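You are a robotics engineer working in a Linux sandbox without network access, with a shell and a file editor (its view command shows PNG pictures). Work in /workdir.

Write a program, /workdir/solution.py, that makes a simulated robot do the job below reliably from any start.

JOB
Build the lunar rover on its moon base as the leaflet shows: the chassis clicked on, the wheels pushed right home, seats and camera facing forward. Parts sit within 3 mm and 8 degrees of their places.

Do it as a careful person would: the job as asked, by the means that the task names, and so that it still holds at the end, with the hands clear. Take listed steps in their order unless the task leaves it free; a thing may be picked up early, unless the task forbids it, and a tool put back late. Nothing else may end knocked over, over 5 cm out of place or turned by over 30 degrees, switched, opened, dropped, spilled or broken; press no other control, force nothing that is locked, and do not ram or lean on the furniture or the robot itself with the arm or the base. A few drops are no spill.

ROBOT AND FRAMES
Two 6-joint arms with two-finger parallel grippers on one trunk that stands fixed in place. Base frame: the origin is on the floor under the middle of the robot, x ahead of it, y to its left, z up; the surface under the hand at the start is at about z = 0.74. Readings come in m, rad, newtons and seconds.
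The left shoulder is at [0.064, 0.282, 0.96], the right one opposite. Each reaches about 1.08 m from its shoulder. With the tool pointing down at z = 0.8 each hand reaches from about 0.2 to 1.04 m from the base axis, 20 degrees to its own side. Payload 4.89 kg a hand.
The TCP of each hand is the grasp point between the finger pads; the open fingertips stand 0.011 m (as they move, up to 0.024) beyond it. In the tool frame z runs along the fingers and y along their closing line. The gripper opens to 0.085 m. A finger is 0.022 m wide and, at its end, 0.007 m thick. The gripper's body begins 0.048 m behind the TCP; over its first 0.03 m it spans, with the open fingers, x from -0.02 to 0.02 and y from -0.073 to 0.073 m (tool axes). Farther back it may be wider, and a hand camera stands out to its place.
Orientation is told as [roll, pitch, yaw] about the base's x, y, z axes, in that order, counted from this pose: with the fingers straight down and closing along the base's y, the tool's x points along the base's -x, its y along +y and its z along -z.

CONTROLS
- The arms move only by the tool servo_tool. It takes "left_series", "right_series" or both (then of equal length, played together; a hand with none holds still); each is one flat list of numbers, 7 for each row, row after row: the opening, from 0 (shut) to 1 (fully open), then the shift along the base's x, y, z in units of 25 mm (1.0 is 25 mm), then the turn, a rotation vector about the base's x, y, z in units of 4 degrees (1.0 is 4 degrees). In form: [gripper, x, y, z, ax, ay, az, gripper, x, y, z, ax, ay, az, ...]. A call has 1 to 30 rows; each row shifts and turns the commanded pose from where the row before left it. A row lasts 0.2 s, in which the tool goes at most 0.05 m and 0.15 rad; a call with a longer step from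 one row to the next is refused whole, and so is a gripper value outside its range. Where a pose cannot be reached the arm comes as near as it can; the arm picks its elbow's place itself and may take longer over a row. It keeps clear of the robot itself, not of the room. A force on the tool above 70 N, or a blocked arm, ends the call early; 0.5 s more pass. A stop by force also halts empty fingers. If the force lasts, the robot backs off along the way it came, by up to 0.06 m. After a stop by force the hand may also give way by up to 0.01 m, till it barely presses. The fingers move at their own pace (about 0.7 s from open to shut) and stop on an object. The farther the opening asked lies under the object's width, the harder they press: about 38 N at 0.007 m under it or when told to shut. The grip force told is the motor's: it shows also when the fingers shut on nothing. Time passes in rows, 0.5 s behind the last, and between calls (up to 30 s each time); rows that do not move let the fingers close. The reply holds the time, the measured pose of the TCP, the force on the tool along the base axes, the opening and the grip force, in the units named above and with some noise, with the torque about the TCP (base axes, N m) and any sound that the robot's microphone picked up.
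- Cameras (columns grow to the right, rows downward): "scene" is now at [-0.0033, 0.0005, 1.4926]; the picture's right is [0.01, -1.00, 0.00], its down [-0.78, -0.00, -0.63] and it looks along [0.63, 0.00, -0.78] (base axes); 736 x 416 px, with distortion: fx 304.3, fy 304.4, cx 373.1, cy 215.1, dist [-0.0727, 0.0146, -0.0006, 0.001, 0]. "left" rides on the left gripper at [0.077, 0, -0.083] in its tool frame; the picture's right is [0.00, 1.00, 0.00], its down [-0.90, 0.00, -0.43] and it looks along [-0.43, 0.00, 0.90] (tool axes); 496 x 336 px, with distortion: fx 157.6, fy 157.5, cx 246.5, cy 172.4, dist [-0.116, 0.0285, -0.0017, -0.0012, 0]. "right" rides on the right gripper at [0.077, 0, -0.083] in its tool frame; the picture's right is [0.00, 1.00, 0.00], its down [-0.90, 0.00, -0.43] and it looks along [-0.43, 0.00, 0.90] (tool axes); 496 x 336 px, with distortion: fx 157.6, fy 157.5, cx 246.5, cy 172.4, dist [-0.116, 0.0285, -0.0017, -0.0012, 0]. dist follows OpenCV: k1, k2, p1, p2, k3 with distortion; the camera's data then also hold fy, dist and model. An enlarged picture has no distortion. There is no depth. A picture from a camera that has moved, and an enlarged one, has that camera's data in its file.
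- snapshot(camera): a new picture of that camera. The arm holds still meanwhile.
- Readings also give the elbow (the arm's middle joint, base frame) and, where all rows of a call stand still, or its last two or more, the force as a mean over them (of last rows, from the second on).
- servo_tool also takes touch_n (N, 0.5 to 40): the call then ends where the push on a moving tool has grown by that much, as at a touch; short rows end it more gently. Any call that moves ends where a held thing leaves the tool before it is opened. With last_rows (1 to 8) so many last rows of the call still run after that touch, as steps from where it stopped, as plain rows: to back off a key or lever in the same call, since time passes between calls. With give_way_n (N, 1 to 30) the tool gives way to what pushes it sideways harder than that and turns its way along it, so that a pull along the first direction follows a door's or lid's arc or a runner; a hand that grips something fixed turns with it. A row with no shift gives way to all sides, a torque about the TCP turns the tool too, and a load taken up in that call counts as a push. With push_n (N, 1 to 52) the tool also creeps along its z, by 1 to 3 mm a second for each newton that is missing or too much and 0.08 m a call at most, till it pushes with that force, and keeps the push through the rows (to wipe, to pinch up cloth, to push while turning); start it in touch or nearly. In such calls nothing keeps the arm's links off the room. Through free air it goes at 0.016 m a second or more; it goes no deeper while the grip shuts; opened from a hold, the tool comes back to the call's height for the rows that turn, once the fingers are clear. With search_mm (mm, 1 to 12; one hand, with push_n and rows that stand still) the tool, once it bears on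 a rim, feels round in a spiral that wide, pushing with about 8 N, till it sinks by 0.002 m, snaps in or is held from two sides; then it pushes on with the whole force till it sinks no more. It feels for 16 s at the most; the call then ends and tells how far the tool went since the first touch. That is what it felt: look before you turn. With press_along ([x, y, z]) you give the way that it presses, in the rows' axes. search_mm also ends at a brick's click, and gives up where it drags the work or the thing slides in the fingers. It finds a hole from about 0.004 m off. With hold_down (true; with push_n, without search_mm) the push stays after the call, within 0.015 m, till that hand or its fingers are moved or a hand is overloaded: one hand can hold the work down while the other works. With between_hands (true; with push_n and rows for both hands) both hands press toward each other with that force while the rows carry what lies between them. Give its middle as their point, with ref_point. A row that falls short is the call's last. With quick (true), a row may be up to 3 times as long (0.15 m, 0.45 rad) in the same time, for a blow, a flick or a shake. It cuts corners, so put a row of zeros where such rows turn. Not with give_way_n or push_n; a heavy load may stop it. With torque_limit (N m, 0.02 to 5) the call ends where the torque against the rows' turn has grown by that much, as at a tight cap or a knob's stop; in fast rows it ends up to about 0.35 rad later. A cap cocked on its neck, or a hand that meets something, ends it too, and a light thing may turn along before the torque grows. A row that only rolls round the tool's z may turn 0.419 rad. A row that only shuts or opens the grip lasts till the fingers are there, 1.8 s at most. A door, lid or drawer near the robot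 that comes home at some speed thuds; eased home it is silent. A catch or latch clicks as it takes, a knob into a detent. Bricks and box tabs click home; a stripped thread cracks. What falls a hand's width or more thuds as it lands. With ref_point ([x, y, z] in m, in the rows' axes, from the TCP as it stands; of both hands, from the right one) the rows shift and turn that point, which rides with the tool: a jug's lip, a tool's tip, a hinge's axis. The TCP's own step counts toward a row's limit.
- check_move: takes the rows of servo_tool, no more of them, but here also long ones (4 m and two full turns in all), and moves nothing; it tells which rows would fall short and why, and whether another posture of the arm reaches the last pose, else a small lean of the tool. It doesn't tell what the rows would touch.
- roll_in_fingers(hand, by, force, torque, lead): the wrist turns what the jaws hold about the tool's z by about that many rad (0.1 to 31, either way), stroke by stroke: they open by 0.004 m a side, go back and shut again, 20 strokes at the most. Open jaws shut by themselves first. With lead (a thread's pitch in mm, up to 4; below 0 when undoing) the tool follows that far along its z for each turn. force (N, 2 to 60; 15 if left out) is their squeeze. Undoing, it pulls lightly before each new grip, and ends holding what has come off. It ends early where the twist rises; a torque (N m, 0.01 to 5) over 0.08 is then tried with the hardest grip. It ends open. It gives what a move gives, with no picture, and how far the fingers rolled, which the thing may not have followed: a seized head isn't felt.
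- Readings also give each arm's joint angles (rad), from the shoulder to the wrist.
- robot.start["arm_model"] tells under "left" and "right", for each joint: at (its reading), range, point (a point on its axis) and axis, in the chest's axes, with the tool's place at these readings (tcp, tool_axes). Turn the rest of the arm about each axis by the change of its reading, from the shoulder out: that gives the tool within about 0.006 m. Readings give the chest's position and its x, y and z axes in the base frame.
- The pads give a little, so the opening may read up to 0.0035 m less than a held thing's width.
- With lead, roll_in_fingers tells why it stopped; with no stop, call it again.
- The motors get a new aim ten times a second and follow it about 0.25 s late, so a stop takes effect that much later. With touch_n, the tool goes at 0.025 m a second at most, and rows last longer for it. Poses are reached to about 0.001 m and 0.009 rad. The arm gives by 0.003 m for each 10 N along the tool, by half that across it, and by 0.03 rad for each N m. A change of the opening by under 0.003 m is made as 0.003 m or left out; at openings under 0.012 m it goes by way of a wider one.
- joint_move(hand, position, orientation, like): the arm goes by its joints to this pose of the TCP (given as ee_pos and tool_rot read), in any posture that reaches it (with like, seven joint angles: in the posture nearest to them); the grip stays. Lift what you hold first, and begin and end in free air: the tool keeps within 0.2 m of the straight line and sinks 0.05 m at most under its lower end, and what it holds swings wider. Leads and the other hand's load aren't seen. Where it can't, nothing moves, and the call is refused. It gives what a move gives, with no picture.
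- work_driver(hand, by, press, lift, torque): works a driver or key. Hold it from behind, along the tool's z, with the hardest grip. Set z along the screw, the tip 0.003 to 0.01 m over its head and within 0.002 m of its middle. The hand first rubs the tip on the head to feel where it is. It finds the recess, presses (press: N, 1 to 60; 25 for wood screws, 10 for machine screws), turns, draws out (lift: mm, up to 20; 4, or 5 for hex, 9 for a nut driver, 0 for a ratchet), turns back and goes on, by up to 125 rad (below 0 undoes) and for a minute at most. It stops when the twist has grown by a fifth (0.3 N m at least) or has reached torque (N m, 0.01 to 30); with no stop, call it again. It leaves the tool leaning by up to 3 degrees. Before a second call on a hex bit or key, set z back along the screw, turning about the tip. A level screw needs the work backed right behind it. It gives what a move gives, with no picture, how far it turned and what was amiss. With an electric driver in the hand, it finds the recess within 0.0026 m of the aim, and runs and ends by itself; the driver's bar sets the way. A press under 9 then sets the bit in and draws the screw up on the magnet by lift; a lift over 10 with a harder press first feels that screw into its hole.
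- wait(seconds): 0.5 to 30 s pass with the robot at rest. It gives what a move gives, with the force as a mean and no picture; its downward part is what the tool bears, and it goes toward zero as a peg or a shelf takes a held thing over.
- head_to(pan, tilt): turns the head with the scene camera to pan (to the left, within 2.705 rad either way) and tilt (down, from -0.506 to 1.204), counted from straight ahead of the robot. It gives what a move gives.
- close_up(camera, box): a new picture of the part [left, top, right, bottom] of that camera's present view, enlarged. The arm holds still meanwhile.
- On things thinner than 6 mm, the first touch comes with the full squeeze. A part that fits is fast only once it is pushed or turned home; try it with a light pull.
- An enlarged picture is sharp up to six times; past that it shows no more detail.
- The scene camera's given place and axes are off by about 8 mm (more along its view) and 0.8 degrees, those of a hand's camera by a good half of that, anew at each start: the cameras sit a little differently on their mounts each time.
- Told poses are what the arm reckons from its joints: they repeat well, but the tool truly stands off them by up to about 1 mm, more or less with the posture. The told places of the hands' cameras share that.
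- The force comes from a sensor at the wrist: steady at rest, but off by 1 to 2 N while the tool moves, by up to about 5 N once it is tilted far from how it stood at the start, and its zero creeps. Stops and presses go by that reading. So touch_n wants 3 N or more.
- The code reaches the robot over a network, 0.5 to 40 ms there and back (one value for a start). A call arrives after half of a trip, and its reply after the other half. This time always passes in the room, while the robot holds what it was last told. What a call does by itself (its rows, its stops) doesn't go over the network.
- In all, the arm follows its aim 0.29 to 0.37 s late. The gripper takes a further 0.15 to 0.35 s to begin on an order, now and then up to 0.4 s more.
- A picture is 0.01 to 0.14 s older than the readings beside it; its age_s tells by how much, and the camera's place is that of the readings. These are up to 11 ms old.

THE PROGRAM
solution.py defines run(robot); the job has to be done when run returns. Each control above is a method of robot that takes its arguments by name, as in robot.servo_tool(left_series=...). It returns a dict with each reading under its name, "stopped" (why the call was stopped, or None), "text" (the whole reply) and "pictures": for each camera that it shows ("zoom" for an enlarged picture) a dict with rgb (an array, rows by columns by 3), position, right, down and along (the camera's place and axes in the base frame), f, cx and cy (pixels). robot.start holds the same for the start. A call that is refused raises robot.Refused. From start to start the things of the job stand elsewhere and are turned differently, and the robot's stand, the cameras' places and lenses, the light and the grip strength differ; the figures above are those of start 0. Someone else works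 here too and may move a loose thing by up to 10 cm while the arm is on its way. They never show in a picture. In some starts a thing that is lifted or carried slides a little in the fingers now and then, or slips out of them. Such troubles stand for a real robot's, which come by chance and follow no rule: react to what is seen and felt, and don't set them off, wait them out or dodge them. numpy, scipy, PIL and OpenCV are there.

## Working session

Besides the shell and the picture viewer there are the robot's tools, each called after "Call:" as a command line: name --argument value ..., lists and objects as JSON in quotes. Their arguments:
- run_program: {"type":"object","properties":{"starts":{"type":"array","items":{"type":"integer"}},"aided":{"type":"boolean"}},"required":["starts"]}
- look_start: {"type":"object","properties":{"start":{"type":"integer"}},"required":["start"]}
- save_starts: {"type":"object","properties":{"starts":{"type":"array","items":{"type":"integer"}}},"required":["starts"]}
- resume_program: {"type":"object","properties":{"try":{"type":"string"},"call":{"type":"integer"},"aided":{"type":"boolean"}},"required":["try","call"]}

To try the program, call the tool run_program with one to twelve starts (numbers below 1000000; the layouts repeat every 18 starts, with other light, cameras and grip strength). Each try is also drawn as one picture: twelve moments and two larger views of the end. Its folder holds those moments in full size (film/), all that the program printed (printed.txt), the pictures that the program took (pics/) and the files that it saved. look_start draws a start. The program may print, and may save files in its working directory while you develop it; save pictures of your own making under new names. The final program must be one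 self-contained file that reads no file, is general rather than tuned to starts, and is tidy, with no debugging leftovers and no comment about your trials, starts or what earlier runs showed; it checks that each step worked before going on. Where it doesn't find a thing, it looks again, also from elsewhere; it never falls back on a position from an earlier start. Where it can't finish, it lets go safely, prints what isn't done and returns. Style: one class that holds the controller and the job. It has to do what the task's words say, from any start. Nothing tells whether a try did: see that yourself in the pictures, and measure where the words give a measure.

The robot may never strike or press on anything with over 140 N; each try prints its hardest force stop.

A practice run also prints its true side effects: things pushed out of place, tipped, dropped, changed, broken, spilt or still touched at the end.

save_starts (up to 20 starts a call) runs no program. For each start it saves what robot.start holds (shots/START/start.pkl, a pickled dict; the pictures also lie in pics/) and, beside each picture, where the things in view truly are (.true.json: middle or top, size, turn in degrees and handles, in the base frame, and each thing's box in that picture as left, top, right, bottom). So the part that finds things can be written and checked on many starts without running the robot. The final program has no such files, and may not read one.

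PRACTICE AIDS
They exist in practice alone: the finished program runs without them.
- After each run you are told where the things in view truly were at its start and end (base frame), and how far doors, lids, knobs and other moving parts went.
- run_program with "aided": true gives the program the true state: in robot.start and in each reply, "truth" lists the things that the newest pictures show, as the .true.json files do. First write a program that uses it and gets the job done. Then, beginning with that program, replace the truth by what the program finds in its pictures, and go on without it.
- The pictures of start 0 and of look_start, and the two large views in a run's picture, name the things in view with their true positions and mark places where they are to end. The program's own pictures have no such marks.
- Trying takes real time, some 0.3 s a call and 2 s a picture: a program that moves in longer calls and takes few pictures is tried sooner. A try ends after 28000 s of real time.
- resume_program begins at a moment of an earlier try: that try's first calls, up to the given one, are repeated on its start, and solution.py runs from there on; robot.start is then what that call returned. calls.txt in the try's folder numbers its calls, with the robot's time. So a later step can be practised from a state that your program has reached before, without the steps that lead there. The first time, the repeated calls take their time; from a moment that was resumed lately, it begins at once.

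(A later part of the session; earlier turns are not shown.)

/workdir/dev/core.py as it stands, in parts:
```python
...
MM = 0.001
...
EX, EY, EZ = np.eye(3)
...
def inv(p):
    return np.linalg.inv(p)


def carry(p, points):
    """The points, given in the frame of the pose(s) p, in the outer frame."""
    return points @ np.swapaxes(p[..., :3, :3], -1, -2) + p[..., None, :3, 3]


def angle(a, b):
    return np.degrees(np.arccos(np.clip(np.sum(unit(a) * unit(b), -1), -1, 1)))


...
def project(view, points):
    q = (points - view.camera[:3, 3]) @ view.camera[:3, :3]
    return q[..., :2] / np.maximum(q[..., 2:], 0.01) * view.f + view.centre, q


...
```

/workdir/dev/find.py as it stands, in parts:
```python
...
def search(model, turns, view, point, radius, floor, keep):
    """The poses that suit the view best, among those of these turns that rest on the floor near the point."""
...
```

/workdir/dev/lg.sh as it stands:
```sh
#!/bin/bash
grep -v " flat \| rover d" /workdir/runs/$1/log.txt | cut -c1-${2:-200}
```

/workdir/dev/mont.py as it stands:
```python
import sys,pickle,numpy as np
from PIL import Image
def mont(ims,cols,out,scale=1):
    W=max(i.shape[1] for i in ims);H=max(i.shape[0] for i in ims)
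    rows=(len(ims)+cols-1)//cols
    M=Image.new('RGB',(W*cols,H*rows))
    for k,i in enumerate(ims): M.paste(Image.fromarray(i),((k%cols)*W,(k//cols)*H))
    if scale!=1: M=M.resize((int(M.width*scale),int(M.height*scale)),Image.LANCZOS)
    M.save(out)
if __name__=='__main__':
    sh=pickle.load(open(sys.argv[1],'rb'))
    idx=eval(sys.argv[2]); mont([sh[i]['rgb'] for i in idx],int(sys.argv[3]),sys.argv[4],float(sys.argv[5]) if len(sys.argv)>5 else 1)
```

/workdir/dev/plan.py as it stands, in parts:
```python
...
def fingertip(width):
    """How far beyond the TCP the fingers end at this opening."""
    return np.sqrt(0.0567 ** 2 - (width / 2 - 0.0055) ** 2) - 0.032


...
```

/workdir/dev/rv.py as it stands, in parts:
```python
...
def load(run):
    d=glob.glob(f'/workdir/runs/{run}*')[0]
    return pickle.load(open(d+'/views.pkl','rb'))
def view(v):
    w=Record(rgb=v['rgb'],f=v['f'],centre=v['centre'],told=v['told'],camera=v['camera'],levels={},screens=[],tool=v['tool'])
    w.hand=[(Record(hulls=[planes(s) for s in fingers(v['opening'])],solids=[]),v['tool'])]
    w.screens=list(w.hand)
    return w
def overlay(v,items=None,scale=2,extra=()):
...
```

```bash
cd /workdir/dev && cat t25.py ts.py tsall.sh ed.py; ls /tmp/sc | head -40; for s in 80 83 84 88; do echo == $s; cat ../runs/022_start$s/printed.txt | tail -12; done
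```

```text
import resource,tracemalloc
print('py',rss())
from scenes import *
import job,see,find,core,collections,time
print('import',rss(),resource.getrusage(0).ru_maxrss//1000)
tracemalloc.start(); PK=collections.defaultdict(int); TM=collections.defaultdict(float)
def wrap(mods,name):
    fn=getattr(mods[0],name)
    def w(*a,**k):
        b=tracemalloc.get_traced_memory()[0]; tracemalloc.reset_peak(); t=time.time(); r=fn(*a,**k); TM[name]+=time.time()-t; c,p=tracemalloc.get_traced_memory(); PK[name]=max(PK[name],(p-b)//10**6); return r
    for m in mods: setattr(m,name,w)
for n in sys.argv[1].split(','): wrap([m for m in(core,find,see,job) if hasattr(m,n)],n)
pic,mount,base,tr=pickle.load(open(f'/tmp/sc/L3.pkl','rb'))
me=builder(); me.base=Record(kind='base',model=MODELS['base'],at=base); me.scene_mount=mount
v=as_view(pic,mount); v.hand=[]; me.find_stage(v); print('stage',rss(),resource.getrusage(0).ru_maxrss//1000,v.rgb.shape,{k:(l.tensor.shape,len(l.stack)) for k,l in v.levels.items()})
me.spot(v,[]); print('spot',rss(),resource.getrusage(0).ru_maxrss//1000,{k:(l.tensor.shape,len(l.stack)) for k,l in v.levels.items()},tracemalloc.get_traced_memory()[0]//10**6)
print(dict(PK),dict(TM))
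from scenes import *
import job,time
np.set_printoptions(precision=2,suppress=True,linewidth=200)
def go(name,verbose=False):
    pic,mount,base,tr=pickle.load(open(f'/tmp/sc/{name}.pkl','rb'))
    me=builder(); me.base=Record(kind='base',model=MODELS['base'],at=base); me.scene_mount=mount
    v=as_view(pic,mount); v.hand=[]; me.find_stage(v); F=[]
    def loc(*a,**k): F.append(locate(*a,**k)); return F[-1]
    job.locate=loc; t0=time.time(); me.spot(v,[]); line=f'{name} {len(F)} {time.time()-t0:.0f}s '
    for p in me.parts:
        if p.at is None: line+=f'[{p.kind} MISSING] '; continue
        c=centre(p); t=min([t for t in tr if kind(t)==p.kind],key=lambda t:np.linalg.norm(t['centre']-c)); d=np.linalg.norm(t['centre']-c)*1e3
        s=next((f for f in F if f.at is p.at),None); s=s.merit if s else 0
        riv=max([(f.merit,f.kind) for f in F if f.kind!=p.kind and np.linalg.norm((centre(f)-c)[:2])<.022],default=(0,''))
        if d>12 or s<.66 or riv[0]>s-.05: line+=f"{p.kind} {s:.2f}{'!!%.0f'%d if d>12 else ''}{f'({riv[1]} {riv[0]:.2f})' if riv[0]>s-.05 else ''} "
    print(line,flush=True)
    if verbose:
        for f in F:
            c=centre(f); t=min(tr,key=lambda t:np.linalg.norm(t['centre']-c)); print(f'   {f.kind} {f.merit:.2f} T{angle(f.at[:3,2],EZ):.0f} on {kind(t)} {np.linalg.norm(t["centre"]-c)*1e3:.0f}') if f.merit>.55 and np.linalg.norm(t['centre']-c)<.04 else 0
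    return me,v,F
if __name__=='__main__':
    for n in sys.argv[1:]: go(n,len(sys.argv)==2)
#!/bin/bash
N=($(ls /tmp/sc | sed 's/.pkl//')); H=$((${#N[@]}/2)); (OMP_NUM_THREADS=1 timeout 570 python ts.py ${N[@]:0:$H} > /tmp/a.txt 2>&1 & OMP_NUM_THREADS=1 timeout 570 python ts.py ${N[@]:$H} > /tmp/b.txt 2>&1; wait); cat /tmp/a.txt /tmp/b.txt
def sub(path, old, new, count=1):
    s=open(path).read(); assert old in s, (path, old); open(path,'w').write(s.replace(old,new,count))
def between(path, start, end, new):
    s=open(path).read(); a=s.index(start); b=s.index(end,a); open(path,'w').write(s[:a]+new+s[b:])
018_start0.pkl
018_start1.pkl
018_start3.pkl
019_start0.pkl
019_start2.pkl
019_start3.pkl
019_start4.pkl
019_start5.pkl
019_start6.pkl
L0.pkl
L1.pkl
L10.pkl
L11.pkl
L12.pkl
L13.pkl
L14.pkl
L15.pkl
L16.pkl
L17.pkl
L2.pkl
L3.pkl
L4.pkl
L5.pkl
L6.pkl
L7.pkl
L8.pkl
L9.pkl
== 80
Setback: the console isn't in its place
Giving up: the console can't be gripped where it lies
Not done: console, chest, camera, battery, roof, mast, dish
== 83
Setback: row 1 steps farther than a row can; nothing moved
The rover is built.
== 84
Setback: the fingers met something on the way to the wheel
Setback: the fingers met something on the way to the wheel
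Setback: the fingers met something on the way to the wheel
The rover is built.
== 88
Setback: the fingers didn't close on the console
The rover is built.
```

```bash
cd /workdir/dev && ./lg.sh 022_start80 190 | sed -n '/STEP console/,$p'
```

```text
 777 #281 STEP console
 777 #281  plan console side1 ax1 c-0.6 tilt 0/0 0.5s
 780 #284  realign d[ 0.7 -0.   0.1] s0.87 err [1.1 0.  0.1]
 784 #291  realign d[1.  0.1 0.2] s0.76 err [2.  0.3 0.2]
 785 #292  took console w29.9 f17.7
 789 #295  held d[0.8 1.4 1.5] r35.1 sup 0.55/0.60/0.85 err [ 1.7 -1.1 -1.5]
 795 #299  held d[-3.5  0.1  2.8] r-0.3 sup 0.58/0.57/0.82 err [ 1.8 -6.5 -1. ]
 800 #301   contact 4.5 [-26.1  -0.2  21.8] F [ 0.1  1.3 -0.3]
 803 #302   contact 6.5 [-1.0924595843658487e-21, -2.6167170173229554e-22, -0.999999999999996] 1 [-27.6   0.5  20.3] F [-0.1  0.5  5.6]
 807 #303   contact 6.5 [-1.0924595843658487e-21, -2.6167170173229554e-22, -0.999999999999996] 1 [-28.9   1.3  15. ] F [1.1 0.8 8.1]
 811 #304   contact 6.5 [-1.0924595843658487e-21, -2.6167170173229554e-22, -0.999999999999996] 1 [-28.7   1.4  15. ] F [0.5 0.9 6.2]
 814 #307  held d[ 1.3 -0.3  1.9] r24.6 sup 0.62/0.43/0.77 err [ 1.2 -6.  -3.3]
 821 #310   contact 4.5 [-24.    0.   18.8] F [0.9 2.1 1.1]
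 825 #311   contact 6.5 [-1.092174347804735e-21, -2.6285969062901283e-22, -0.999999999999996] 1 [-22.8   0.2  18.3] F [1.1 1.6 4.6]
 829 #312   contact 6.5 [-1.092174347804735e-21, -2.6285969062901283e-22, -0.999999999999996] 1 [-21.5   0.4  17.2] F [1.3 1.1 7. ]
 834 #313   contact 6.5 [-1.092174347804735e-21, -2.6285969062901283e-22, -0.999999999999996] 1 [-20.5   0.5  16.7] F [1.5 1.  7.1]
 838 #314   contact 6.5 [-1.092174347804735e-21, -2.6285969062901283e-22, -0.999999999999996] 1 [-19.2   0.1  15.7] F [2.2 2.9 7.1]
 841 #315   contact 6.5 [-1.092174347804735e-21, -2.6285969062901283e-22, -0.999999999999996] 1 [-18.    0.2  15.2] F [2.1 1.3 5.2]
 845 #316   contact 6.5 [-1.092174347804735e-21, -2.6285969062901283e-22, -0.999999999999996] 1 [-16.9   0.2  14.5] F [1.8 1.1 5.5]
 850 #322  in_place console n1 False [0.24 0.35 0.34 0.44 0.25 0.2 ]
 850 #322 SETBACK Setback("the console isn't in its place") sup 0.43646241426941534 ['build']
 878 #339 spot () 8s console chest[464 215] camera[499 159] battery[389 114] roof[ 720 -307] mast[ 712 -105] dish[ 476 -482] mem 738
 892 #347 STEP console
 935 #362 spot ['console'] 29s console[ 543 -112] chest[464 215] camera[499 159] battery[389 114] roof[ 720 -307] mast[ 712 -105] dish[ 476 -482] mem 741
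 952 #366  locate console n2 m0.66 lead0.05 T68 [ 547.93 -115.76  774.9 ] err [-33.  -82.7 -41.2] 5.0s
 967 #369  locate console n3 m0.57 lead0.06 T83 [ 546.88 -112.88  775.49] err [-34.  -79.9 -40.6] 11.1s
 985 #371  locate console n4 m0.55 lead0.13 T114 [ 547.35 -112.19  767.84] err [-33.6 -79.1 -48.3] 13.4s
 986 #371  plan console NONE 0.0s
 986 #371  plan console NONE 0.5s
 986 #371  plan console NONE 0.1s
 986 #371  plan console NONE 0.1s
 986 #371  plan console NONE 0.1s
 986 #371  plan console NONE 0.1s
 986 #371 SETBACK Impasse("the console can't be gripped where it lies") sup 0.7086872974969088 ['build']
 994 #372 END ['console', 'chest', 'camera', 'battery', 'roof', 'mast', 'dish'] t 704.7
```

```bash
cd /workdir/dev && cat rv.py | head -40; python rv.py 022_start80 283,289,293,297,305,319,363,365 0.75; cat ../runs/022_start80/calls.txt | sed -n 280,325p | cut -c1-220
```

```text
"""helpers to replay recorded hand views"""
from job import *
import pickle,glob
from mont import mont
def load(run):
    d=glob.glob(f'/workdir/runs/{run}*')[0]
    return pickle.load(open(d+'/views.pkl','rb'))
def view(v):
    w=Record(rgb=v['rgb'],f=v['f'],centre=v['centre'],told=v['told'],camera=v['camera'],levels={},screens=[],tool=v['tool'])
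    w.hand=[(Record(hulls=[planes(s) for s in fingers(v['opening'])],solids=[]),v['tool'])]
    w.screens=list(w.hand)
    return w
def overlay(v,items=None,scale=2,extra=()):
    w=view(v)
    im=cv2.resize(np.ascontiguousarray(w.rgb),None,fx=scale,fy=scale,interpolation=cv2.INTER_CUBIC)
    if items is None:
        items=[(MODELS[k],at) for k,at,_ in v['things'] if k not in('mat','leaflet')]
        if v['load']: items.append((MODELS[v['load']],v['tool']@v['held']))
    for i,(model,T) in enumerate(items):
        if not shows(w,carry(T,model.rough.points)).any(): continue
        w.screens=w.hand+[x for j,x in enumerate(items) if j!=i and shows(w,carry(x[1],x[0].rough.points)).any()]
        f=match_edges(model,T[None],level(w,T[:3,3],0),2.5)
        for uv,wt,s,m in zip(f.uv[0],f.weight[0],f.sure[0],f.miss[0]):
            if wt>0:
                p=((uv+0.5)*scale-0.5)*16
                cv2.circle(im,(int(p[0]),int(p[1])),16,(0,255,0) if s>0.4 and abs(m)<1.5 else (255,0,255),-1,cv2.LINE_AA,4)
    cv2.putText(im,str(v['call']),(5,20),0,0.7,(255,255,0),2)
    return im
if __name__=='__main__':
    import sys
    V={v['call']:v for v in load(sys.argv[1])}
    calls=[int(c) for c in sys.argv[2].split(',')]
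    sc=float(sys.argv[3]) if len(sys.argv)>3 else 1.5
    mont([overlay(V[c],scale=sc) for c in calls],2 if sc>1 else 3,'/tmp/o.png')
280 510.5 s close_up
281 510.5 s close_up
282 513.1 s servo_tool
283 517.0 s servo_tool
284 517.0 s close_up
285 518.1 s servo_tool
286 521.9 s servo_tool
287 522.9 s servo_tool
288 523.9 s servo_tool
289 524.8 s servo_tool
290 526.2 s servo_tool
291 526.2 s close_up
292 527.7 s servo_tool
293 532.3 s servo_tool
294 532.3 s close_up
295 532.3 s close_up
296 535.4 s servo_tool
297 537.8 s servo_tool
298 537.8 s close_up
299 537.8 s close_up
300 540.0 s servo_tool
301 541.3 s servo_tool
302 544.3 s servo_tool
303 547.2 s servo_tool
304 550.2 s servo_tool
305 551.8 s servo_tool
306 551.9 s close_up
307 551.9 s close_up
308 554.6 s servo_tool
309 555.6 s servo_tool
310 557.3 s servo_tool
311 560.3 s servo_tool
312 563.3 s servo_tool
313 566.2 s servo_tool
314 569.2 s servo_tool
315 572.2 s servo_tool
316 575.2 s servo_tool
317 577.2 s servo_tool
318 578.4 s servo_tool
319 579.4 s servo_tool
320 580.4 s servo_tool
321 580.4 s close_up
322 580.4 s close_up
323 582.6 s servo_tool
324 583.6 s servo_tool
325 590.2 s servo_toolTraceback (most recent call last):
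  File "/workdir/dev/rv.py", line 34, in <module>
    mont([overlay(V[c],scale=sc) for c in calls],2 if sc>1 else 3,'/tmp/o.png')
                  ~^^^
KeyError: 283
```

```bash
cd /workdir/dev && python rv.py 022_start80 284,291,294,298,306,321 1.3
```

```text
(no output)
```

View /tmp/o.png

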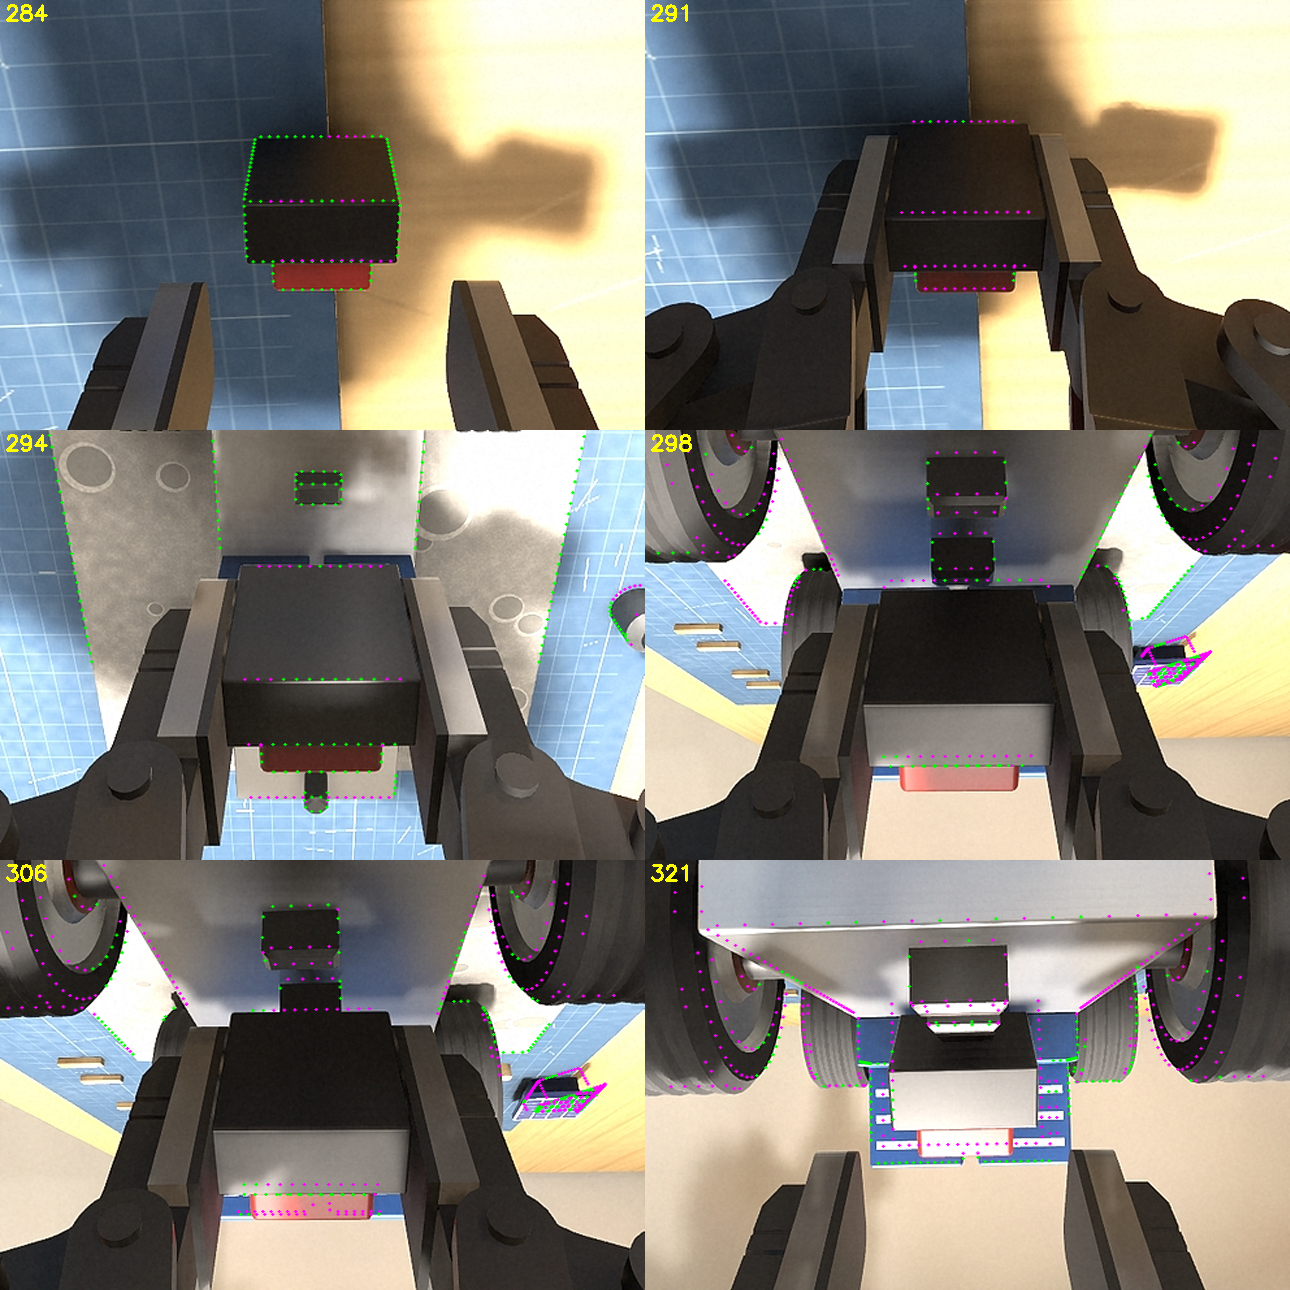

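```bash
cd /workdir/dev && cat t23.py; python - <<'E'
from rv import *
V=load('022_start80')
v=[v for v in V if v['call']==294][0]
for t in v['truth']: print(t)
E
grep -h " held d" ../runs/0{19,20,21,22}*/log.txt | awk '{print}' | python -c "
import sys,re
n=0
for l in sys.stdin:
    n+=1
    d=[float(x) for x in re.search(r'd\[(.*?)\]',l).group(1).split()]; r=float(re.search(r' r(-?[\d.]+)',l).group(1))
    if max(map(abs,d))>1 or abs(r)>2: print(l.rstrip())
print(n)"
```

```text
from rv import *
import sys,see
np.set_printoptions(precision=1,suppress=True,linewidth=200)
LAST=[0]
def sup(*a): LAST[0]=support(*a); return LAST[0]
see.support=sup
for run in sys.argv[1:]:
  V=load(run); held=None
  for i,v in enumerate(V):
    if not v['load']: held=None; continue
    if V[i-1]['load'] and V[i-1]['call']==v['call']-1 and v['f']<V[i-1]['f']: continue
    w=view(v); m=MODELS[v['load']]; tool=v['tool']; w.screens+=[(MODELS[k],at) for k,at,b in v['things'] if b]
    first=held is None
    if first: held=v['held']
    at=in_fingers(m,tool@held,w); s=LAST[0]
    if at is None: print(run,v['call'],v['load'],'NONE',s.max()); continue
    c=lambda H: carry(H,m.middle[None])[0]*1e3
    H=inv(tool)@at; d=c(H)-c(held); r=np.degrees(differences(held,H)[1])
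    if v['load']in('wheel',): r[0]=0
    if np.abs(d).max()>.7 or np.abs(r).max()>1 or s[0]<.5: print(run,v['call'],v['load'],'*'*first,'d',d,'r',r,f'{s[0]:.2f}/{s[1:6].max():.2f}/{s[6:].max():.2f}')
    held=H
{'name': 'moon base', 'centre': [0.582, -0.05, 0.772], 'size': [0.25, 0.17, 0.048], 'yaw': -90.0, 'tilt': 0, 'foot_top_z': [0.748, 0.796]}
{'name': 'rover wheel', 'centre': [0.625, 0.014, 0.793], 'size': [0.048, 0.048, 0.018], 'yaw': -90.0, 'tilt': 90, 'foot_top_z': [0.768, 0.819]}
{'name': 'rover wheel', 'centre': [0.539, 0.014, 0.793], 'size': [0.048, 0.048, 0.018], 'yaw': -90.0, 'tilt': 90, 'foot_top_z': [0.769, 0.817]}
{'name': 'rover wheel', 'centre': [0.625, -0.114, 0.793], 'size': [0.048, 0.048, 0.018], 'yaw': -90.0, 'tilt': 90, 'foot_top_z': [0.767, 0.819]}
{'name': 'rover wheel', 'centre': [0.539, -0.114, 0.793], 'size': [0.048, 0.048, 0.018], 'yaw': -90.0, 'tilt': 90, 'foot_top_z': [0.767, 0.82]}
{'name': 'rover seat', 'centre': [0.567, -0.059, 0.819], 'size': [0.024, 0.025, 0.039], 'yaw': -90.0, 'tilt': 0, 'foot_top_z': [0.8, 0.839]}
{'name': 'rover seat', 'centre': [0.596, -0.059, 0.819], 'size': [0.024, 0.025, 0.039], 'yaw': -90.0, 'tilt': 0, 'foot_top_z': [0.8, 0.839]}
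{'name': 'control console', 'centre': [0.582, -0.026, 0.866], 'size': [0.022, 0.03, 0.03], 'yaw': -89.0, 'tilt': 1, 'foot_top_z': [0.851, 0.882]}
{'name': 'sample chest', 'centre': [0.463, 0.213, 0.758], 'size': [0.026, 0.036, 0.02], 'yaw': 25.0, 'tilt': 0, 'foot_top_z': [0.748, 0.768]}
{'name': 'rover camera', 'centre': [0.499, 0.159, 0.767], 'size': [0.033, 0.02, 0.038], 'yaw': -141.0, 'tilt': 0, 'foot_top_z': [0.748, 0.786]}
{'name': 'battery block', 'centre': [0.39, 0.114, 0.76], 'size': [0.032, 0.038, 0.03], 'yaw': -93.0, 'tilt': 17, 'foot_top_z': [0.74, 0.78]}
{'name': 'solar roof', 'centre': [0.714, -0.308, 0.755], 'size': [0.04, 0.056, 0.014], 'yaw': -175.0, 'tilt': 0, 'foot_top_z': [0.748, 0.762]}
{'name': 'aerial mast', 'centre': [0.71, -0.106, 0.784], 'size': [0.02, 0.02, 0.072], 'yaw': 52.0, 'tilt': 0, 'foot_top_z': [0.748, 0.82]}
{'name': 'aerial dish', 'centre': [0.473, -0.48, 0.756], 'size': [0.048, 0.048, 0.031], 'yaw': -151.0, 'tilt': 46, 'foot_top_z': [0.721, 0.791]}
{'name': 'rover chassis', 'centre': [0.582, -0.05, 0.8], 'size': [0.2, 0.105, 0.024], 'yaw': -90.0, 'tilt': 0, 'foot_top_z': [0.788, 0.812]}
{'name': 'rover board', 'centre': [0.562, -0.05, 0.748], 'size': [0.8, 0.32, 0.016], 'yaw': -90.0, 'tilt': 0, 'foot_top_z': [0.74, 0.756]}
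 808 #207  held d[ 1.3  0.  -1.3] r0.4 sup 0.56/0.58/0.96 err [ 0.8 -0.5  1.4]
 848 #235  held d[ 1.3 -0.  -1.3] r0.4 sup 0.52/0.51/0.89 err [ 0.1 -0.6  2.1]
 914 #290  held d[1.3 0.1 0.3] r0.4 sup 0.82/0.57/0.92 err [-0.  -1.1  0.7]
 949 #320  held d[ 1.  -0.  -1.1] r0.3 sup 0.63/0.64/0.90 err [ 0.5 -0.1  1.5]
 285 #130  held d[ 1.1  0.1 -1.4] r-0.0 sup 0.69/0.69/0.91 err [-0.2  0.1  2. ]
 349 #172  held d[ 1.1  0.1 -1.7] r-0.1 sup 0.68/0.71/0.90 err [-1.  -0.8  1.9]
 697 #398  held d[ 1.2  0.1 -1.6] r-1.1 sup 0.62/0.60/0.89 err [-0.9 -0.5  1.7]
 889 #509  held d[ 0.8 -0.1 -1.7] r-0.2 sup 0.49/0.53/0.71 err [-0.8 -0.3  1. ]
 348 #183  held d[ 1.2  0.1 -1.3] r0.0 sup 0.63/0.63/0.88 err [ 0.8 -0.7  1.4]
 389 #211  held d[ 1.4 -0.1 -1.4] r0.4 sup 0.51/0.49/0.87 err [ 1.2 -0.6  1.7]
 320 #162  held d[ 1.  -0.1 -1.3] r0.1 sup 0.67/0.67/0.91 err [-1.   0.5  1.7]
 406 #214  held d[ 0.3  0.  -1.4] r0.7 sup 0.54/0.71/0.88 err [1.1 0.5 1.2]
1026 #608  held d[ 0.2  0.1 -1.9] r-3.1 sup 0.43/0.43/0.68 err [0.2 0.7 0.6]
 274 #146  held d[ 1.   0.  -1.1] r0.5 sup 0.61/0.61/0.91 err [0.4 0.3 0.9]
 313 #172  held d[ 1.5  0.1 -1.6] r0.3 sup 0.48/0.48/0.85 err [ 0.3 -0.5  0.8]
 369 #206  held d[ 0.8 -0.4  2.3] r1.5 sup 0.70/0.48/0.88 err [ 0.5 -0.7  0.7]
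 427 #240  held d[ 1.2 -0.2 -1.1] r0.7 sup 0.48/0.47/0.81 err [ 0.4 -0.5  1.2]
 529 #314  held d[-0.  -0.   2.9] r0.0 sup 0.82/0.71/0.81 err [ 1.9  0.  -1.2]
 826 #498  held d[-0.  -0.   3.7] r-0.0 sup 0.63/0.60/0.70 err [ 0.8 -1.  -0.2]
 226 #115  held d[ 1.1  0.  -1.6] r0.3 sup 0.56/0.61/0.93 err [-0.7 -0.3  1.6]
 379 #205  held d[ 0.8  0.  -1.2] r0.1 sup 0.69/0.71/0.90 err [-1.2 -0.1  1.2]
 479 #272  held d[ 1.  -0.2 -1.2] r0.4 sup 0.56/0.56/0.86 err [-0.8  0.1  1.4]
 382 #114  held d[-2.  -0.1  1.2] r-5.4 sup 0.41/0.41/0.58 err [1.8 0.5 0.1]
 514 # 66  held d[ 0.   0.1 -1.2] r0.0 sup 0.71/0.75/0.79 err [ 0.2 -0.2  1.1]
 789 #295  held d[0.8 1.4 1.5] r35.1 sup 0.55/0.60/0.85 err [ 1.7 -1.1 -1.5]
 795 #299  held d[-3.5  0.1  2.8] r-0.3 sup 0.58/0.57/0.82 err [ 1.8 -6.5 -1. ]
 814 #307  held d[ 1.3 -0.3  1.9] r24.6 sup 0.62/0.43/0.77 err [ 1.2 -6.  -3.3]
 963 #355  held d[-1.2 -0.2  4.2] r1.8 sup 0.57/0.72/0.91 err [ 2.4  0.2 -2. ]
 519 # 74  held d[-0.  -0.1  2.6] r-0.0 sup 0.56/0.77/0.78 err [-0.2  0.1  0.4]
 916 #380  held d[-1.  -0.   3.6] r-0.0 sup 0.53/0.68/0.84 err [ 0.8 -0.5  0.2]
1144 #529  held d[ 0.7  1.4 -1.5] r-0.6 sup 0.45/0.45/0.72 err [ 0.9  0.5 -0.4]
1193 #473  held d[ 0.3 -0.   1.3] r0.0 sup 0.83/0.80/0.85 err [1.1 0.5 0.8]
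1244 #505  held d[ 1.8 -0.  -1.7] r1.3 sup 0.45/0.45/0.74 err [1.3 0.2 0.9]
1339 #562  held d[0.8 0.1 3.4] r-2.6 sup 0.62/0.55/0.78 err [0.2 1.7 0.9]
1434 #620  held d[ 0.3  1.1 -1.1] r-1.0 sup 0.52/0.53/0.85 err [ 0.   2.8 -0.4]
 790 #297  held d[-2.  -0.8  2.2] r-2.3 sup 0.72/0.54/0.77 err [-0.4 -0.8 -2.6]
 924 #385  held d[ 3.   0.2 -3.3] r3.4 sup 0.43/0.44/0.66 err [0.  2.5 3.1]
1273 #482  held d[-0.7 -0.1  2.7] r-0.0 sup 0.53/0.56/0.71 err [ 0.5  0.9 -1.7]
1280 #486  held d[ 0.7  0.1 -1.4] r-2.6 sup 0.57/0.54/0.79 err [0.2 0.9 0.2]
440
```

```bash
cd /workdir/dev && cat > t26.py <<'E'
from rv import *
import sys,glob,os
np.set_printoptions(precision=1,suppress=True,linewidth=200)
_MID = dict(seat=[0,0,19.5],console=[4,0,15],camera=[-6.5,0,19],chest=[0,0,10],battery=[0,0,15],roof=[0,0,7],mast=[0,0,36],dish=[0,0,15.5],wheel=[0,0,0],chassis=[0,0,12])
kd=lambda t:{'block':'battery'}.get(t['name'].split()[-1],t['name'].split()[-1])
for d in sorted(glob.glob('/workdir/runs/0[12][89012]_*')):
  if not os.path.exists(d+'/views.pkl'): continue
  try: V=pickle.load(open(d+'/views.pkl','rb'))
  except Exception: continue
  held=None; line=''
  for i,v in enumerate(V):
    if not v['load'] or not v.get('truth'):
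        if held is not None and flag: print(d[-12:],line)
        held=None; continue
    if held is None: held=v['held']; line=f"{v['load']} #{v['call']}"; flag=False; e0=None
    elif V[i-1]['call']==v['call']-1: continue
    at=v['tool']@held; c=carry(at,np.array([_MID[v['load']]])*MM)[0]
    ts=[t for t in v['truth'] if kd(t)==v['load']]
    if not ts: continue
    t=min(ts,key=lambda t:np.linalg.norm(t['centre']-c)); e=(t['centre']-c)*1e3
    tl=angle(at[:3,2],EZ); tt=t['tilt']
    if v['load']=='wheel': tl=min(tl,180-tl); tt=min(tt,180-tt)
    line+=f" | {e} T{tl:.0f}/{tt}"
    if np.abs(e).max()>2.6 or abs(tl-tt)>3.5: flag=True
E
python t26.py
```

```text
s/018_start0 chassis #72 | [-0.2 -0.4 -4.8] T0/0 | [-0.5 -0.4 -5.6] T1/1
s/018_start0 wheel #172 | [ 0.5 -0.1 -8.6] T90/89 | [ 0.2  0.3 -8.6] T89/90 | [ 0.2  0.2 -8.4] T90/89
s/018_start1 chassis #58 | [ 0.3 -0.   0.3] T0/0 | [-0.1  0.1 -0.4] T0/0 | [-0.5  0.   4.1] T0/1
s/018_start1 chest #325 | [ 1.  -0.2 -0.6] T0/1 | [ 1.3  0.1 -0.9] T1/0 | [-0.7 -1.  10.1] T23/9 | [ 0.4  0.1 10.1] T15/0
s/018_start1 chest #419 | [-0.5  0.1 -3.2] T0/2 | [ 0.7 -0.  -2.4] T2/0 | [-1.7  0.5 -1.3] T19/0
s/018_start1 dish #548 | [0.7 0.6 1.3] T0/5 | [1.1 0.6 0.6] T5/0
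s/019_start3 wheel #108 | [-2.5  1.3 -0.1] T90/90 | [-2.7  1.4 -0.3] T90/90
s/019_start3 wheel #210 | [-2.6  0.8 -0.2] T90/90 | [-2.8  1.   0.7] T90/90
s/019_start4 dish #557 | [-1.6  0.1  1.8] T0/6
s/019_start5 wheel #205 | [-1.3  0.3 -3.1] T90/89 | [-1.1  0.3 -3.3] T89/90 | [-1.5 -0.3 -3.7] T89/90
s/019_start5 roof #497 | [-0.8  1.  -3.6] T0/0 | [-0.7  1.3 -4. ] T0/0
s/019_start6 seat #358 | [-3.4 -0.9  0.9] T0/2 | [-3.2 -1.   0.9] T0/2 | [-2.5 -1.2  0.8] T0/2
/022_start83 chassis #73 | [ 0.1 -0.1 -3. ] T0/1 | [ 0.1  0.7 -3.4] T0/1
/022_start83 chest #379 | [-0.9  0.5 -4. ] T0/3 | [-0.6  0.4 -2.9] T0/3
/022_start83 dish #528 | [-1.9  0.7  1.9] T0/7 | [-2.7  0.7  1.4] T7/1
/022_start84 wheel #198 | [ 1.1 -2.7 -0.8] T90/90 | [ 0.1 -3.4 -1. ] T90/90
/022_start84 camera #504 | [-3.4  0.1  0.3] T0/1 | [-2.9  0.3  0.3] T1/1
/022_start84 roof #561 | [-1.  -1.5 -4.3] T0/2 | [-0.6 -1.5 -3.8] T3/1
/022_start84 dish #619 | [-1.1 -2.3  1.3] T0/4 | [-1.3 -1.7  1.4] T4/1
/022_start86 camera #384 | [0.1 0.5 0.2] T0/0 | [ 0.3  0.5 -0.2] T4/4 | [ 0.2  0.8 -0.5] T4/4 | [0.5 0.8 0.5] T3/2 | [0.3 0.5 0.6] T3/2 | [0.2 0.9 0.4] T4/2 | [0.2 1.3 0.6] T4/1 | [0.2 0.6 1. ] T4/0 | [0.  0.4 0.5] T4/1 | [0.5 0.6 1. ] T4/1 | [0.3 1.1 0.6] T4/1 | [0.5 0.8 1.2] T3/3
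/022_start88 dish #564 | [-0.8 -0.7  1.1] T0/4 | [-1.6 -0.1  1.3] T4/1
```

```bash
cd /workdir/dev && grep -n -B8 -A3 SETBACK ../runs/022_start83/log.txt | cut -c1-400; echo; grep -n -B9 -A1 SETBACK ../runs/022_start84/log.txt | cut -c1-330; echo;  grep -n -B7 -A12 SETBACK ../runs/022_start88/log.txt | cut -c1-300
```

```text
25- 519 # 74  rover d[-0.6  0.2] yaw0.37 sup 0.94 err [0.  0.4 0. ]
26- 522 # 78  held d[0.1 0.  0.1] r-0.0 sup 0.78/0.77/0.80 err [-0.2 -0.6  0.7]
27- 522 # 78  rover d[0.1 0. ] yaw0.03 sup 0.94 err [0.1 0.4 0. ]
28- 526 # 80   contact 4.5 [ 1. -0.  1.] F [-0.3 -0.1  0.7]
29- 529 # 81   contact 6.5 [-1.203710496274616e-22, -2.653064287113787e-22, -1.0000000000000004] 1 [1.1 0.3 0.9] F [-0.5 -1.1  5.4]
30- 532 # 86  rover d[-0.1 -0.3] yaw0.02 sup 0.77 err [-0.   0.1  0. ]
31- 532 # 86  in_place chassis n1 True [0.7  0.77 0.77 0.77 0.77 0.5 ]
32- 534 # 88    > ['left hand out of reach, approached as far as the arm can: row 9 (row 9: joint 3 at its end (1 is at the shoulder); short by 0.022 m and 0.0 rad)']
33: 534 # 88 SETBACK Refused('row 1 steps farther than a row can; nothing moved') sup 0.7727152726089643 ['click', 'travel', 'park', 'travel', 'move', 'play', 'f', 'call']
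34- 534 # 89    > ['left hand out of reach, approached as far as the arm can: row 1 (row 1: joint 3 at its end (1 is at the shoulder); short by 0.018 m and 0.0 rad)']
35- 543 #104  flat mat 0.72 [712.   -49.98 748.  ]
36- 543 #104  flat base 0.71 [732.53 -49.76 748.  ]

35- 550 # 89   contact 30 [-8.3 -0.  10.4] F [ 7.7 -2.2 30.2]
36- 551 # 91 STEP front left wheel
37- 561 # 98  locate wheel n2 m0.70 lead0.34 T90 [ 656.8  -146.9   772.73] err [-0.2  2.1  0.7] 1.9s
38- 568 #102  locate wheel n2 m0.68 lead0.31 T90 [ 596.78 -146.69  772.67] err [-0.2  2.3  0.7] 1.8s
39- 580 #107  locate roof n2 m0.80 lead0.31 T1 [688.5  -68.19 755.7 ] err [-0.5  1.8  0.6] 5.2s
40- 583 #107  plan wheel side1 ax1 c1.2 tilt 15/15 3.0s
41- 592 #114  realign d[ 0.9 -0.9  0.2] s0.66 err [0.9 1.2 0.1]
42- 594 #116   contact 5 [ 32.  252.2 -15.1] F [ 0.7 -3.7  3.1]
43- 595 #117   contact 5 [ 31.9 252.  -15.2] F [ 0.5 -3.7  3.9]
44: 595 #117 SETBACK Setback('the fingers met something on the way to the wheel') sup 0.6581871403770594 ['build', 'take']
45- 608 #135  flat mat 0.69 [710.91  52.76 748.  ]
--
47- 609 #135  flat leaflet 0.82 [937.63 138.94 740.34]
48- 611 #135 spot () 0s wheel[ 597 -147] wheel[ 658 -148] wheel[ 593 -246] wheel[ 655 -247] seat[637 474] seat[586 453] console[696 310] chest[569 344] camera[650 249] battery[567 247] roof[689 -68] mast[ 536 -326] dish[ 836 -222] mem 740
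49- 617 #141  rover d[-0.6  0.6] yaw0.14 sup 0.88 err [0.  0.6 0. ]
50- 617 #141 STEP front left wheel
51- 625 #146  locate wheel n2 m0.70 lead0.35 T90 [ 656.74 -146.94  772.54] err [-0.3  2.1  0.5] 1.7s
52- 627 #146  plan wheel side1 ax1 c1.9 tilt 15/15 2.2s
53- 634 #151  realign d[ 0.7 -1.3  0.2] s0.67 err [0.8 0.5 0.2]
54- 637 #153   contact 5 [ 31.6 252.2 -15.6] F [ 0.8 -3.4  3.3]
55- 638 #154   contact 5 [ 31.5 252.5 -15.6] F [ 1.4 -4.   3.3]
56: 638 #154 SETBACK Setback('the fingers met something on the way to the wheel') sup 0.668177037629005 ['build', 'take']
57- 654 #172  flat mat 0.69 [710.91  52.76 748.  ]
--
103- 830 #268   contact 6.5 [-0.1795980385633597, -0.9837400797589739, 4.472131667867019e-06] 1 [ 64.1 -43.4   6.3] F [-1.1 -6.3 -0.3]
104- 835 #273  rover d[ 0.2 -0. ] yaw0.02 sup 0.78 err [-0.8  1.3  0. ]
105- 835 #273  in_place rear left wheel n1 True [0.91 0.91 0.91 0.47 0.37 0.91]
106- 835 #273 STEP rear right wheel
107- 841 #277  locate mast n2 m0.58 lead0.45 T0 [ 538.33 -326.18  776.5 ] err [0.4 1.8 0.7] 1.0s
108- 845 #277  plan wheel side-1 ax1 c-0.2 tilt 0/0 3.5s
109- 849 #280  realign d[ 0.  -0.3  0. ] s0.73 err [0.7 1.7 0. ]
110- 853 #282   contact 5 [ 69.6 363.7 -18. ] F [ 2.2 -0.5  1.7]
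111- 856 #283   contact 5 [ 69.7 363.3 -18.4] F [ 1.9 -0.4  2.9]
112: 856 #283 SETBACK Setback('the fingers met something on the way to the wheel') sup 0.727818523274579 ['build', 'take']
113- 872 #299  flat mat 0.69 [710.92  52.75 748.  ]

131- 981 #321   contact 4.5 [ 8.8 15.3 11.3] F [1.1 0.3 1. ]
132- 986 #322   contact 6.5 [7.229821210607544e-22, -2.6743468808428804e-22, -0.9999999999999968] 1 [ 8.9 15.8 11.1] F [ 1.1 -0.3  6.3]
133- 993 #328  rover d[0.5 0.1] yaw0.01 sup 0.70 err [0.7 0.1 0. ]
134- 993 #328  in_place right seat n1 True [0.85 0.85 0.85 0.85 0.86 0.26]
135- 993 #328 STEP console
136- 994 #328  plan console side1 ax1 c5.9 tilt 46/45 0.3s
137- 998 #331  realign d[0.4 0.3 0.1] s0.75 err [1.2 0.7 0.1]
138:1003 #335 SETBACK Setback("the fingers didn't close on the console") sup 0.7457885438015737 ['build', 'take']
139-1019 #351  flat mat 0.77 [611.76  35.08 748.  ]
140-1020 #351  flat base 0.63 [632.14  34.71 748.  ]
141-1020 #351  flat leaflet 0.80 [813.9   30.94 740.34]
142-1025 #351 spot () 4s console[638 478] chest[487 327] camera[556 206] battery[442 134] roof[ 534 -336] mast[ 472 -338] dish[ 618 -239] mem 652
143-1039 #358  rover d[-0.4 -0.3] yaw-0.06 sup 0.72 err [ 0.3 -0.2  0. ]
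144-1040 #358 STEP console
145-1050 #366  locate console n2 m0.66 lead0.10 T74 [637.2  477.1  747.88] err [0.2 0.1 0.7] 1.0s
146-1050 #366  plan console side1 ax1 c3.1 tilt 29/45 0.1s
147-1055 #371  realign d[-0.2 -0.1  0. ] s0.84 err [-0.1  0.  -0.1]
148-1062 #377  realign d[0.1 0.5 0. ] s0.72 err [ 0.7  1.  -1.1]
149-1063 #378  took console w30.1 f17.5
150-1073 #382  held d[0.9 0.  0.9] r0.0 sup 0.78/0.81/0.85 err [ 0.2 -1.7 -0.8]
```

```bash
cd /workdir/dev && python rv.py 022_start84 114,151,280 1.3 && cp /tmp/o.png /tmp/o1.png && python - <<'E'
from rv import *
from mont import mont
V={v['call']:v for v in load('022_start84')}; W={v['call']:v for v in load('022_start88')}
print([c for c in W if 325<c<380])
mont([overlay(v,scale=1.3) for v in (V[114],V[280],W[331],W[[c for c in W if 360<c][0]])],2,'/tmp/o.png')
for v in (W[331],W[371]):
  print([t for t in v['truth'] if 'console' in t['name']])
E
sed -n 328,338p ../runs/022_start88/calls.txt; ls ../runs/022_start88; grep -n " took wheel\| realign" ../runs/022_start84/log.txt | head -20
```

```text
[327, 328, 331, 353, 356, 358, 362, 366, 371, 377]
[{'name': 'control console', 'centre': [0.566, 0.451, 0.751], 'size': [0.022, 0.03, 0.03], 'yaw': -92.0, 'tilt': 90, 'foot_top_z': [0.74, 0.762]}]
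[{'name': 'control console', 'centre': [0.637, 0.477, 0.747], 'size': [0.022, 0.03, 0.03], 'yaw': 51.0, 'tilt': 73, 'foot_top_z': [0.733, 0.762]}]
328 666.3 s close_up
329 669.7 s servo_tool
330 674.5 s servo_tool
331 674.6 s close_up
332 676.0 s servo_tool
333 679.9 s servo_tool
334 681.1 s servo_tool
335 682.7 s servo_tool
336 684.2 s servo_tool
337 685.4 s servo_tool
338 690.9 s servo_tool
calls.txt
film
film.png
log.txt
pics
printed.txt
solution.py
views.pkl
22: 516 # 61  realign d[0.3 0.2 0. ] s0.81 err [0.4 0.4 0. ]
23: 520 # 66  realign d[-0.   0.1  0. ] s0.80 err [0.4 0.5 0. ]
41: 592 #114  realign d[ 0.9 -0.9  0.2] s0.66 err [0.9 1.2 0.1]
53: 634 #151  realign d[ 0.7 -1.3  0.2] s0.67 err [0.8 0.5 0.2]
65: 688 #190  realign d[ 1.4 -0.1  0.4] s0.76 err [1.  1.9 0.3]
66: 693 #195  realign d[0.7 0.7 0.3] s0.52 err [1.7 1.3 0.7]
67: 695 #196  took wheel w47.6 f17.8
79: 734 #215  realign d[ 0.4 -0.2  0. ] s0.75 err [0.4 2.  0. ]
80: 740 #220  realign d[-0.3  0.8 -0.1] s0.79 err [0.1 2.2 0.2]
81: 742 #221  took wheel w48.1 f17.6
95: 797 #250  realign d[0.4 0.2 0. ] s0.72 err [0.6 2.4 0. ]
96: 802 #255  realign d[ 0.1  0.8 -0.1] s0.78 err [0.6 1.6 0.2]
97: 803 #256  took wheel w47.6 f18.1
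109: 849 #280  realign d[ 0.  -0.3  0. ] s0.73 err [0.7 1.7 0. ]
121: 912 #313  realign d[0.5 0.1 0.1] s0.73 err [0.6 2.3 0. ]
122: 919 #318  realign d[-0.2  0.8 -0.1] s0.84 err [0.3 1.4 0.2]
123: 921 #319  took wheel w47.6 f17.4
136: 978 #349  realign d[ 0.4 -0.6  0.1] s0.77 err [ 0.6 -0.3  0.6]
137: 983 #354  realign d[ 0.6 -0.7  0.1] s0.75 err [ 1.  -1.  -0.3]
151:1027 #374  realign d[ 0.1 -0.1  0. ] s0.81 err [ 0.7 -0.3  1.4]
```

View /tmp/o.png

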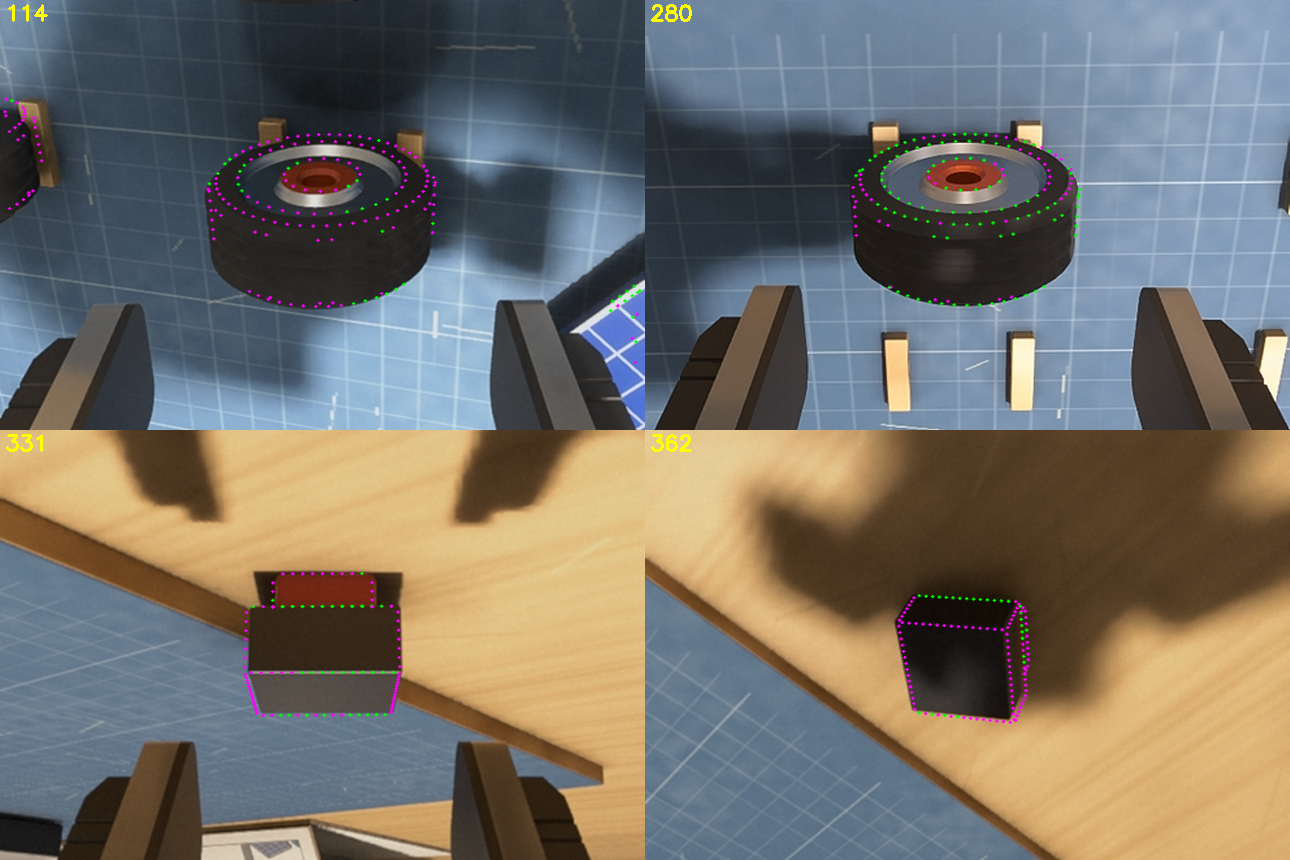

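```bash
cd /workdir/dev && python - <<'E'
from rv import *
np.set_printoptions(precision=1,suppress=True,linewidth=200)
V={v['call']:v for v in load('022_start84')}
for c,rel in((114,[32,252.2,-15.1]),(151,[31.6,252.2,-15.6]),(280,[69.6,363.7,-18])):
    v=V[c]; base=[at for k,at,_ in v['things'] if k=='base'][0]
    tip=carry(base,(np.array([rel])+[0,0,40])*MM)[0]
    t=min([t for t in v['truth'] if 'wheel' in t['name']],key=lambda t:np.linalg.norm(t['centre']-tip))
    print(c,'tip',tip*1e3,'truth',t['centre'],t['yaw'],'in tool',(t['centre']-tip)@v['tool'][:3,:3]*1e3,'tool y',v['tool'][:3,1]*10,'z',v['tool'][:3,2]*10,'pre',carry(inv(v['tool']),np.array([t['centre']]))[0]*1e3,v['opening'], 'baseyaw',np.degrees(np.arctan2(base[1,0],base[0,0])))
    w=view(v); print([ (project(w,carry(v['tool'],np.array([[0,s*v['opening']/2,fingertip(v['opening'])]])))[0][0]*1.3) for s in(-1,1)])
for c in (190,215,250,313):
    v=V[c]; w=view(v); print(c,v['opening'],v['side'])
E
sed -n 108,119p ../runs/022_start84/calls.txt;  sed -n 276,285p ../runs/022_start84/calls.txt
```

```text
114 tip [ 657.6 -148.9  772.9] truth [0.657, -0.149, 0.772] -90.0 in tool [0.6 0.1 0.9] tool y [ 0.1  9.7 -2.6] z [-0.  -2.6 -9.7] pre [-0.5 -2.2 65.5] 0.056 baseyaw 170.05491864920765
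[array([148. , 338.2]), array([487.2, 336.1])]
151 tip [ 657.9 -148.6  772.4] truth [0.657, -0.149, 0.772] -90.0 in tool [ 0.9 -0.3  0.5] tool y [ 0.1  9.7 -2.6] z [-0.  -2.6 -9.7] pre [-0.5 -1.8 65.9] 0.056 baseyaw 170.19231375388796
[array([146.4, 342. ]), array([489.5, 339.9])]
280 tip [ 597.5 -250.   770. ] truth [0.597, -0.249, 0.772] -90.0 in tool [ 0.6  1.  -2. ] tool y [ 0.1 10.   0.1] z [ -0.1   0.1 -10. ] pre [-0.2 -2.  62.2] 0.056 baseyaw 169.67526400770393
[array([155. , 325.1]), array([485.2, 325.4])]
190 0.056 -1
215 0.056 -1
250 0.056 -1
313 0.056 -1
108 222.8 s servo_tool
109 228.8 s servo_tool
110 230.0 s servo_tool
111 231.2 s servo_tool
112 238.0 s servo_tool
113 239.0 s servo_tool
114 239.2 s close_up
115 242.1 s servo_tool
116 246.0 s servo_tool
117 247.5 s servo_tool
118 248.8 s servo_tool
119 250.0 s servo_tool
276 559.6 s servo_tool
277 559.8 s close_up
278 565.7 s servo_tool
279 569.1 s servo_tool
280 569.3 s close_up
281 572.4 s servo_tool
282 576.2 s servo_tool
283 577.8 s servo_tool
284 579.2 s servo_tool
285 584.6 s servo_tool
```

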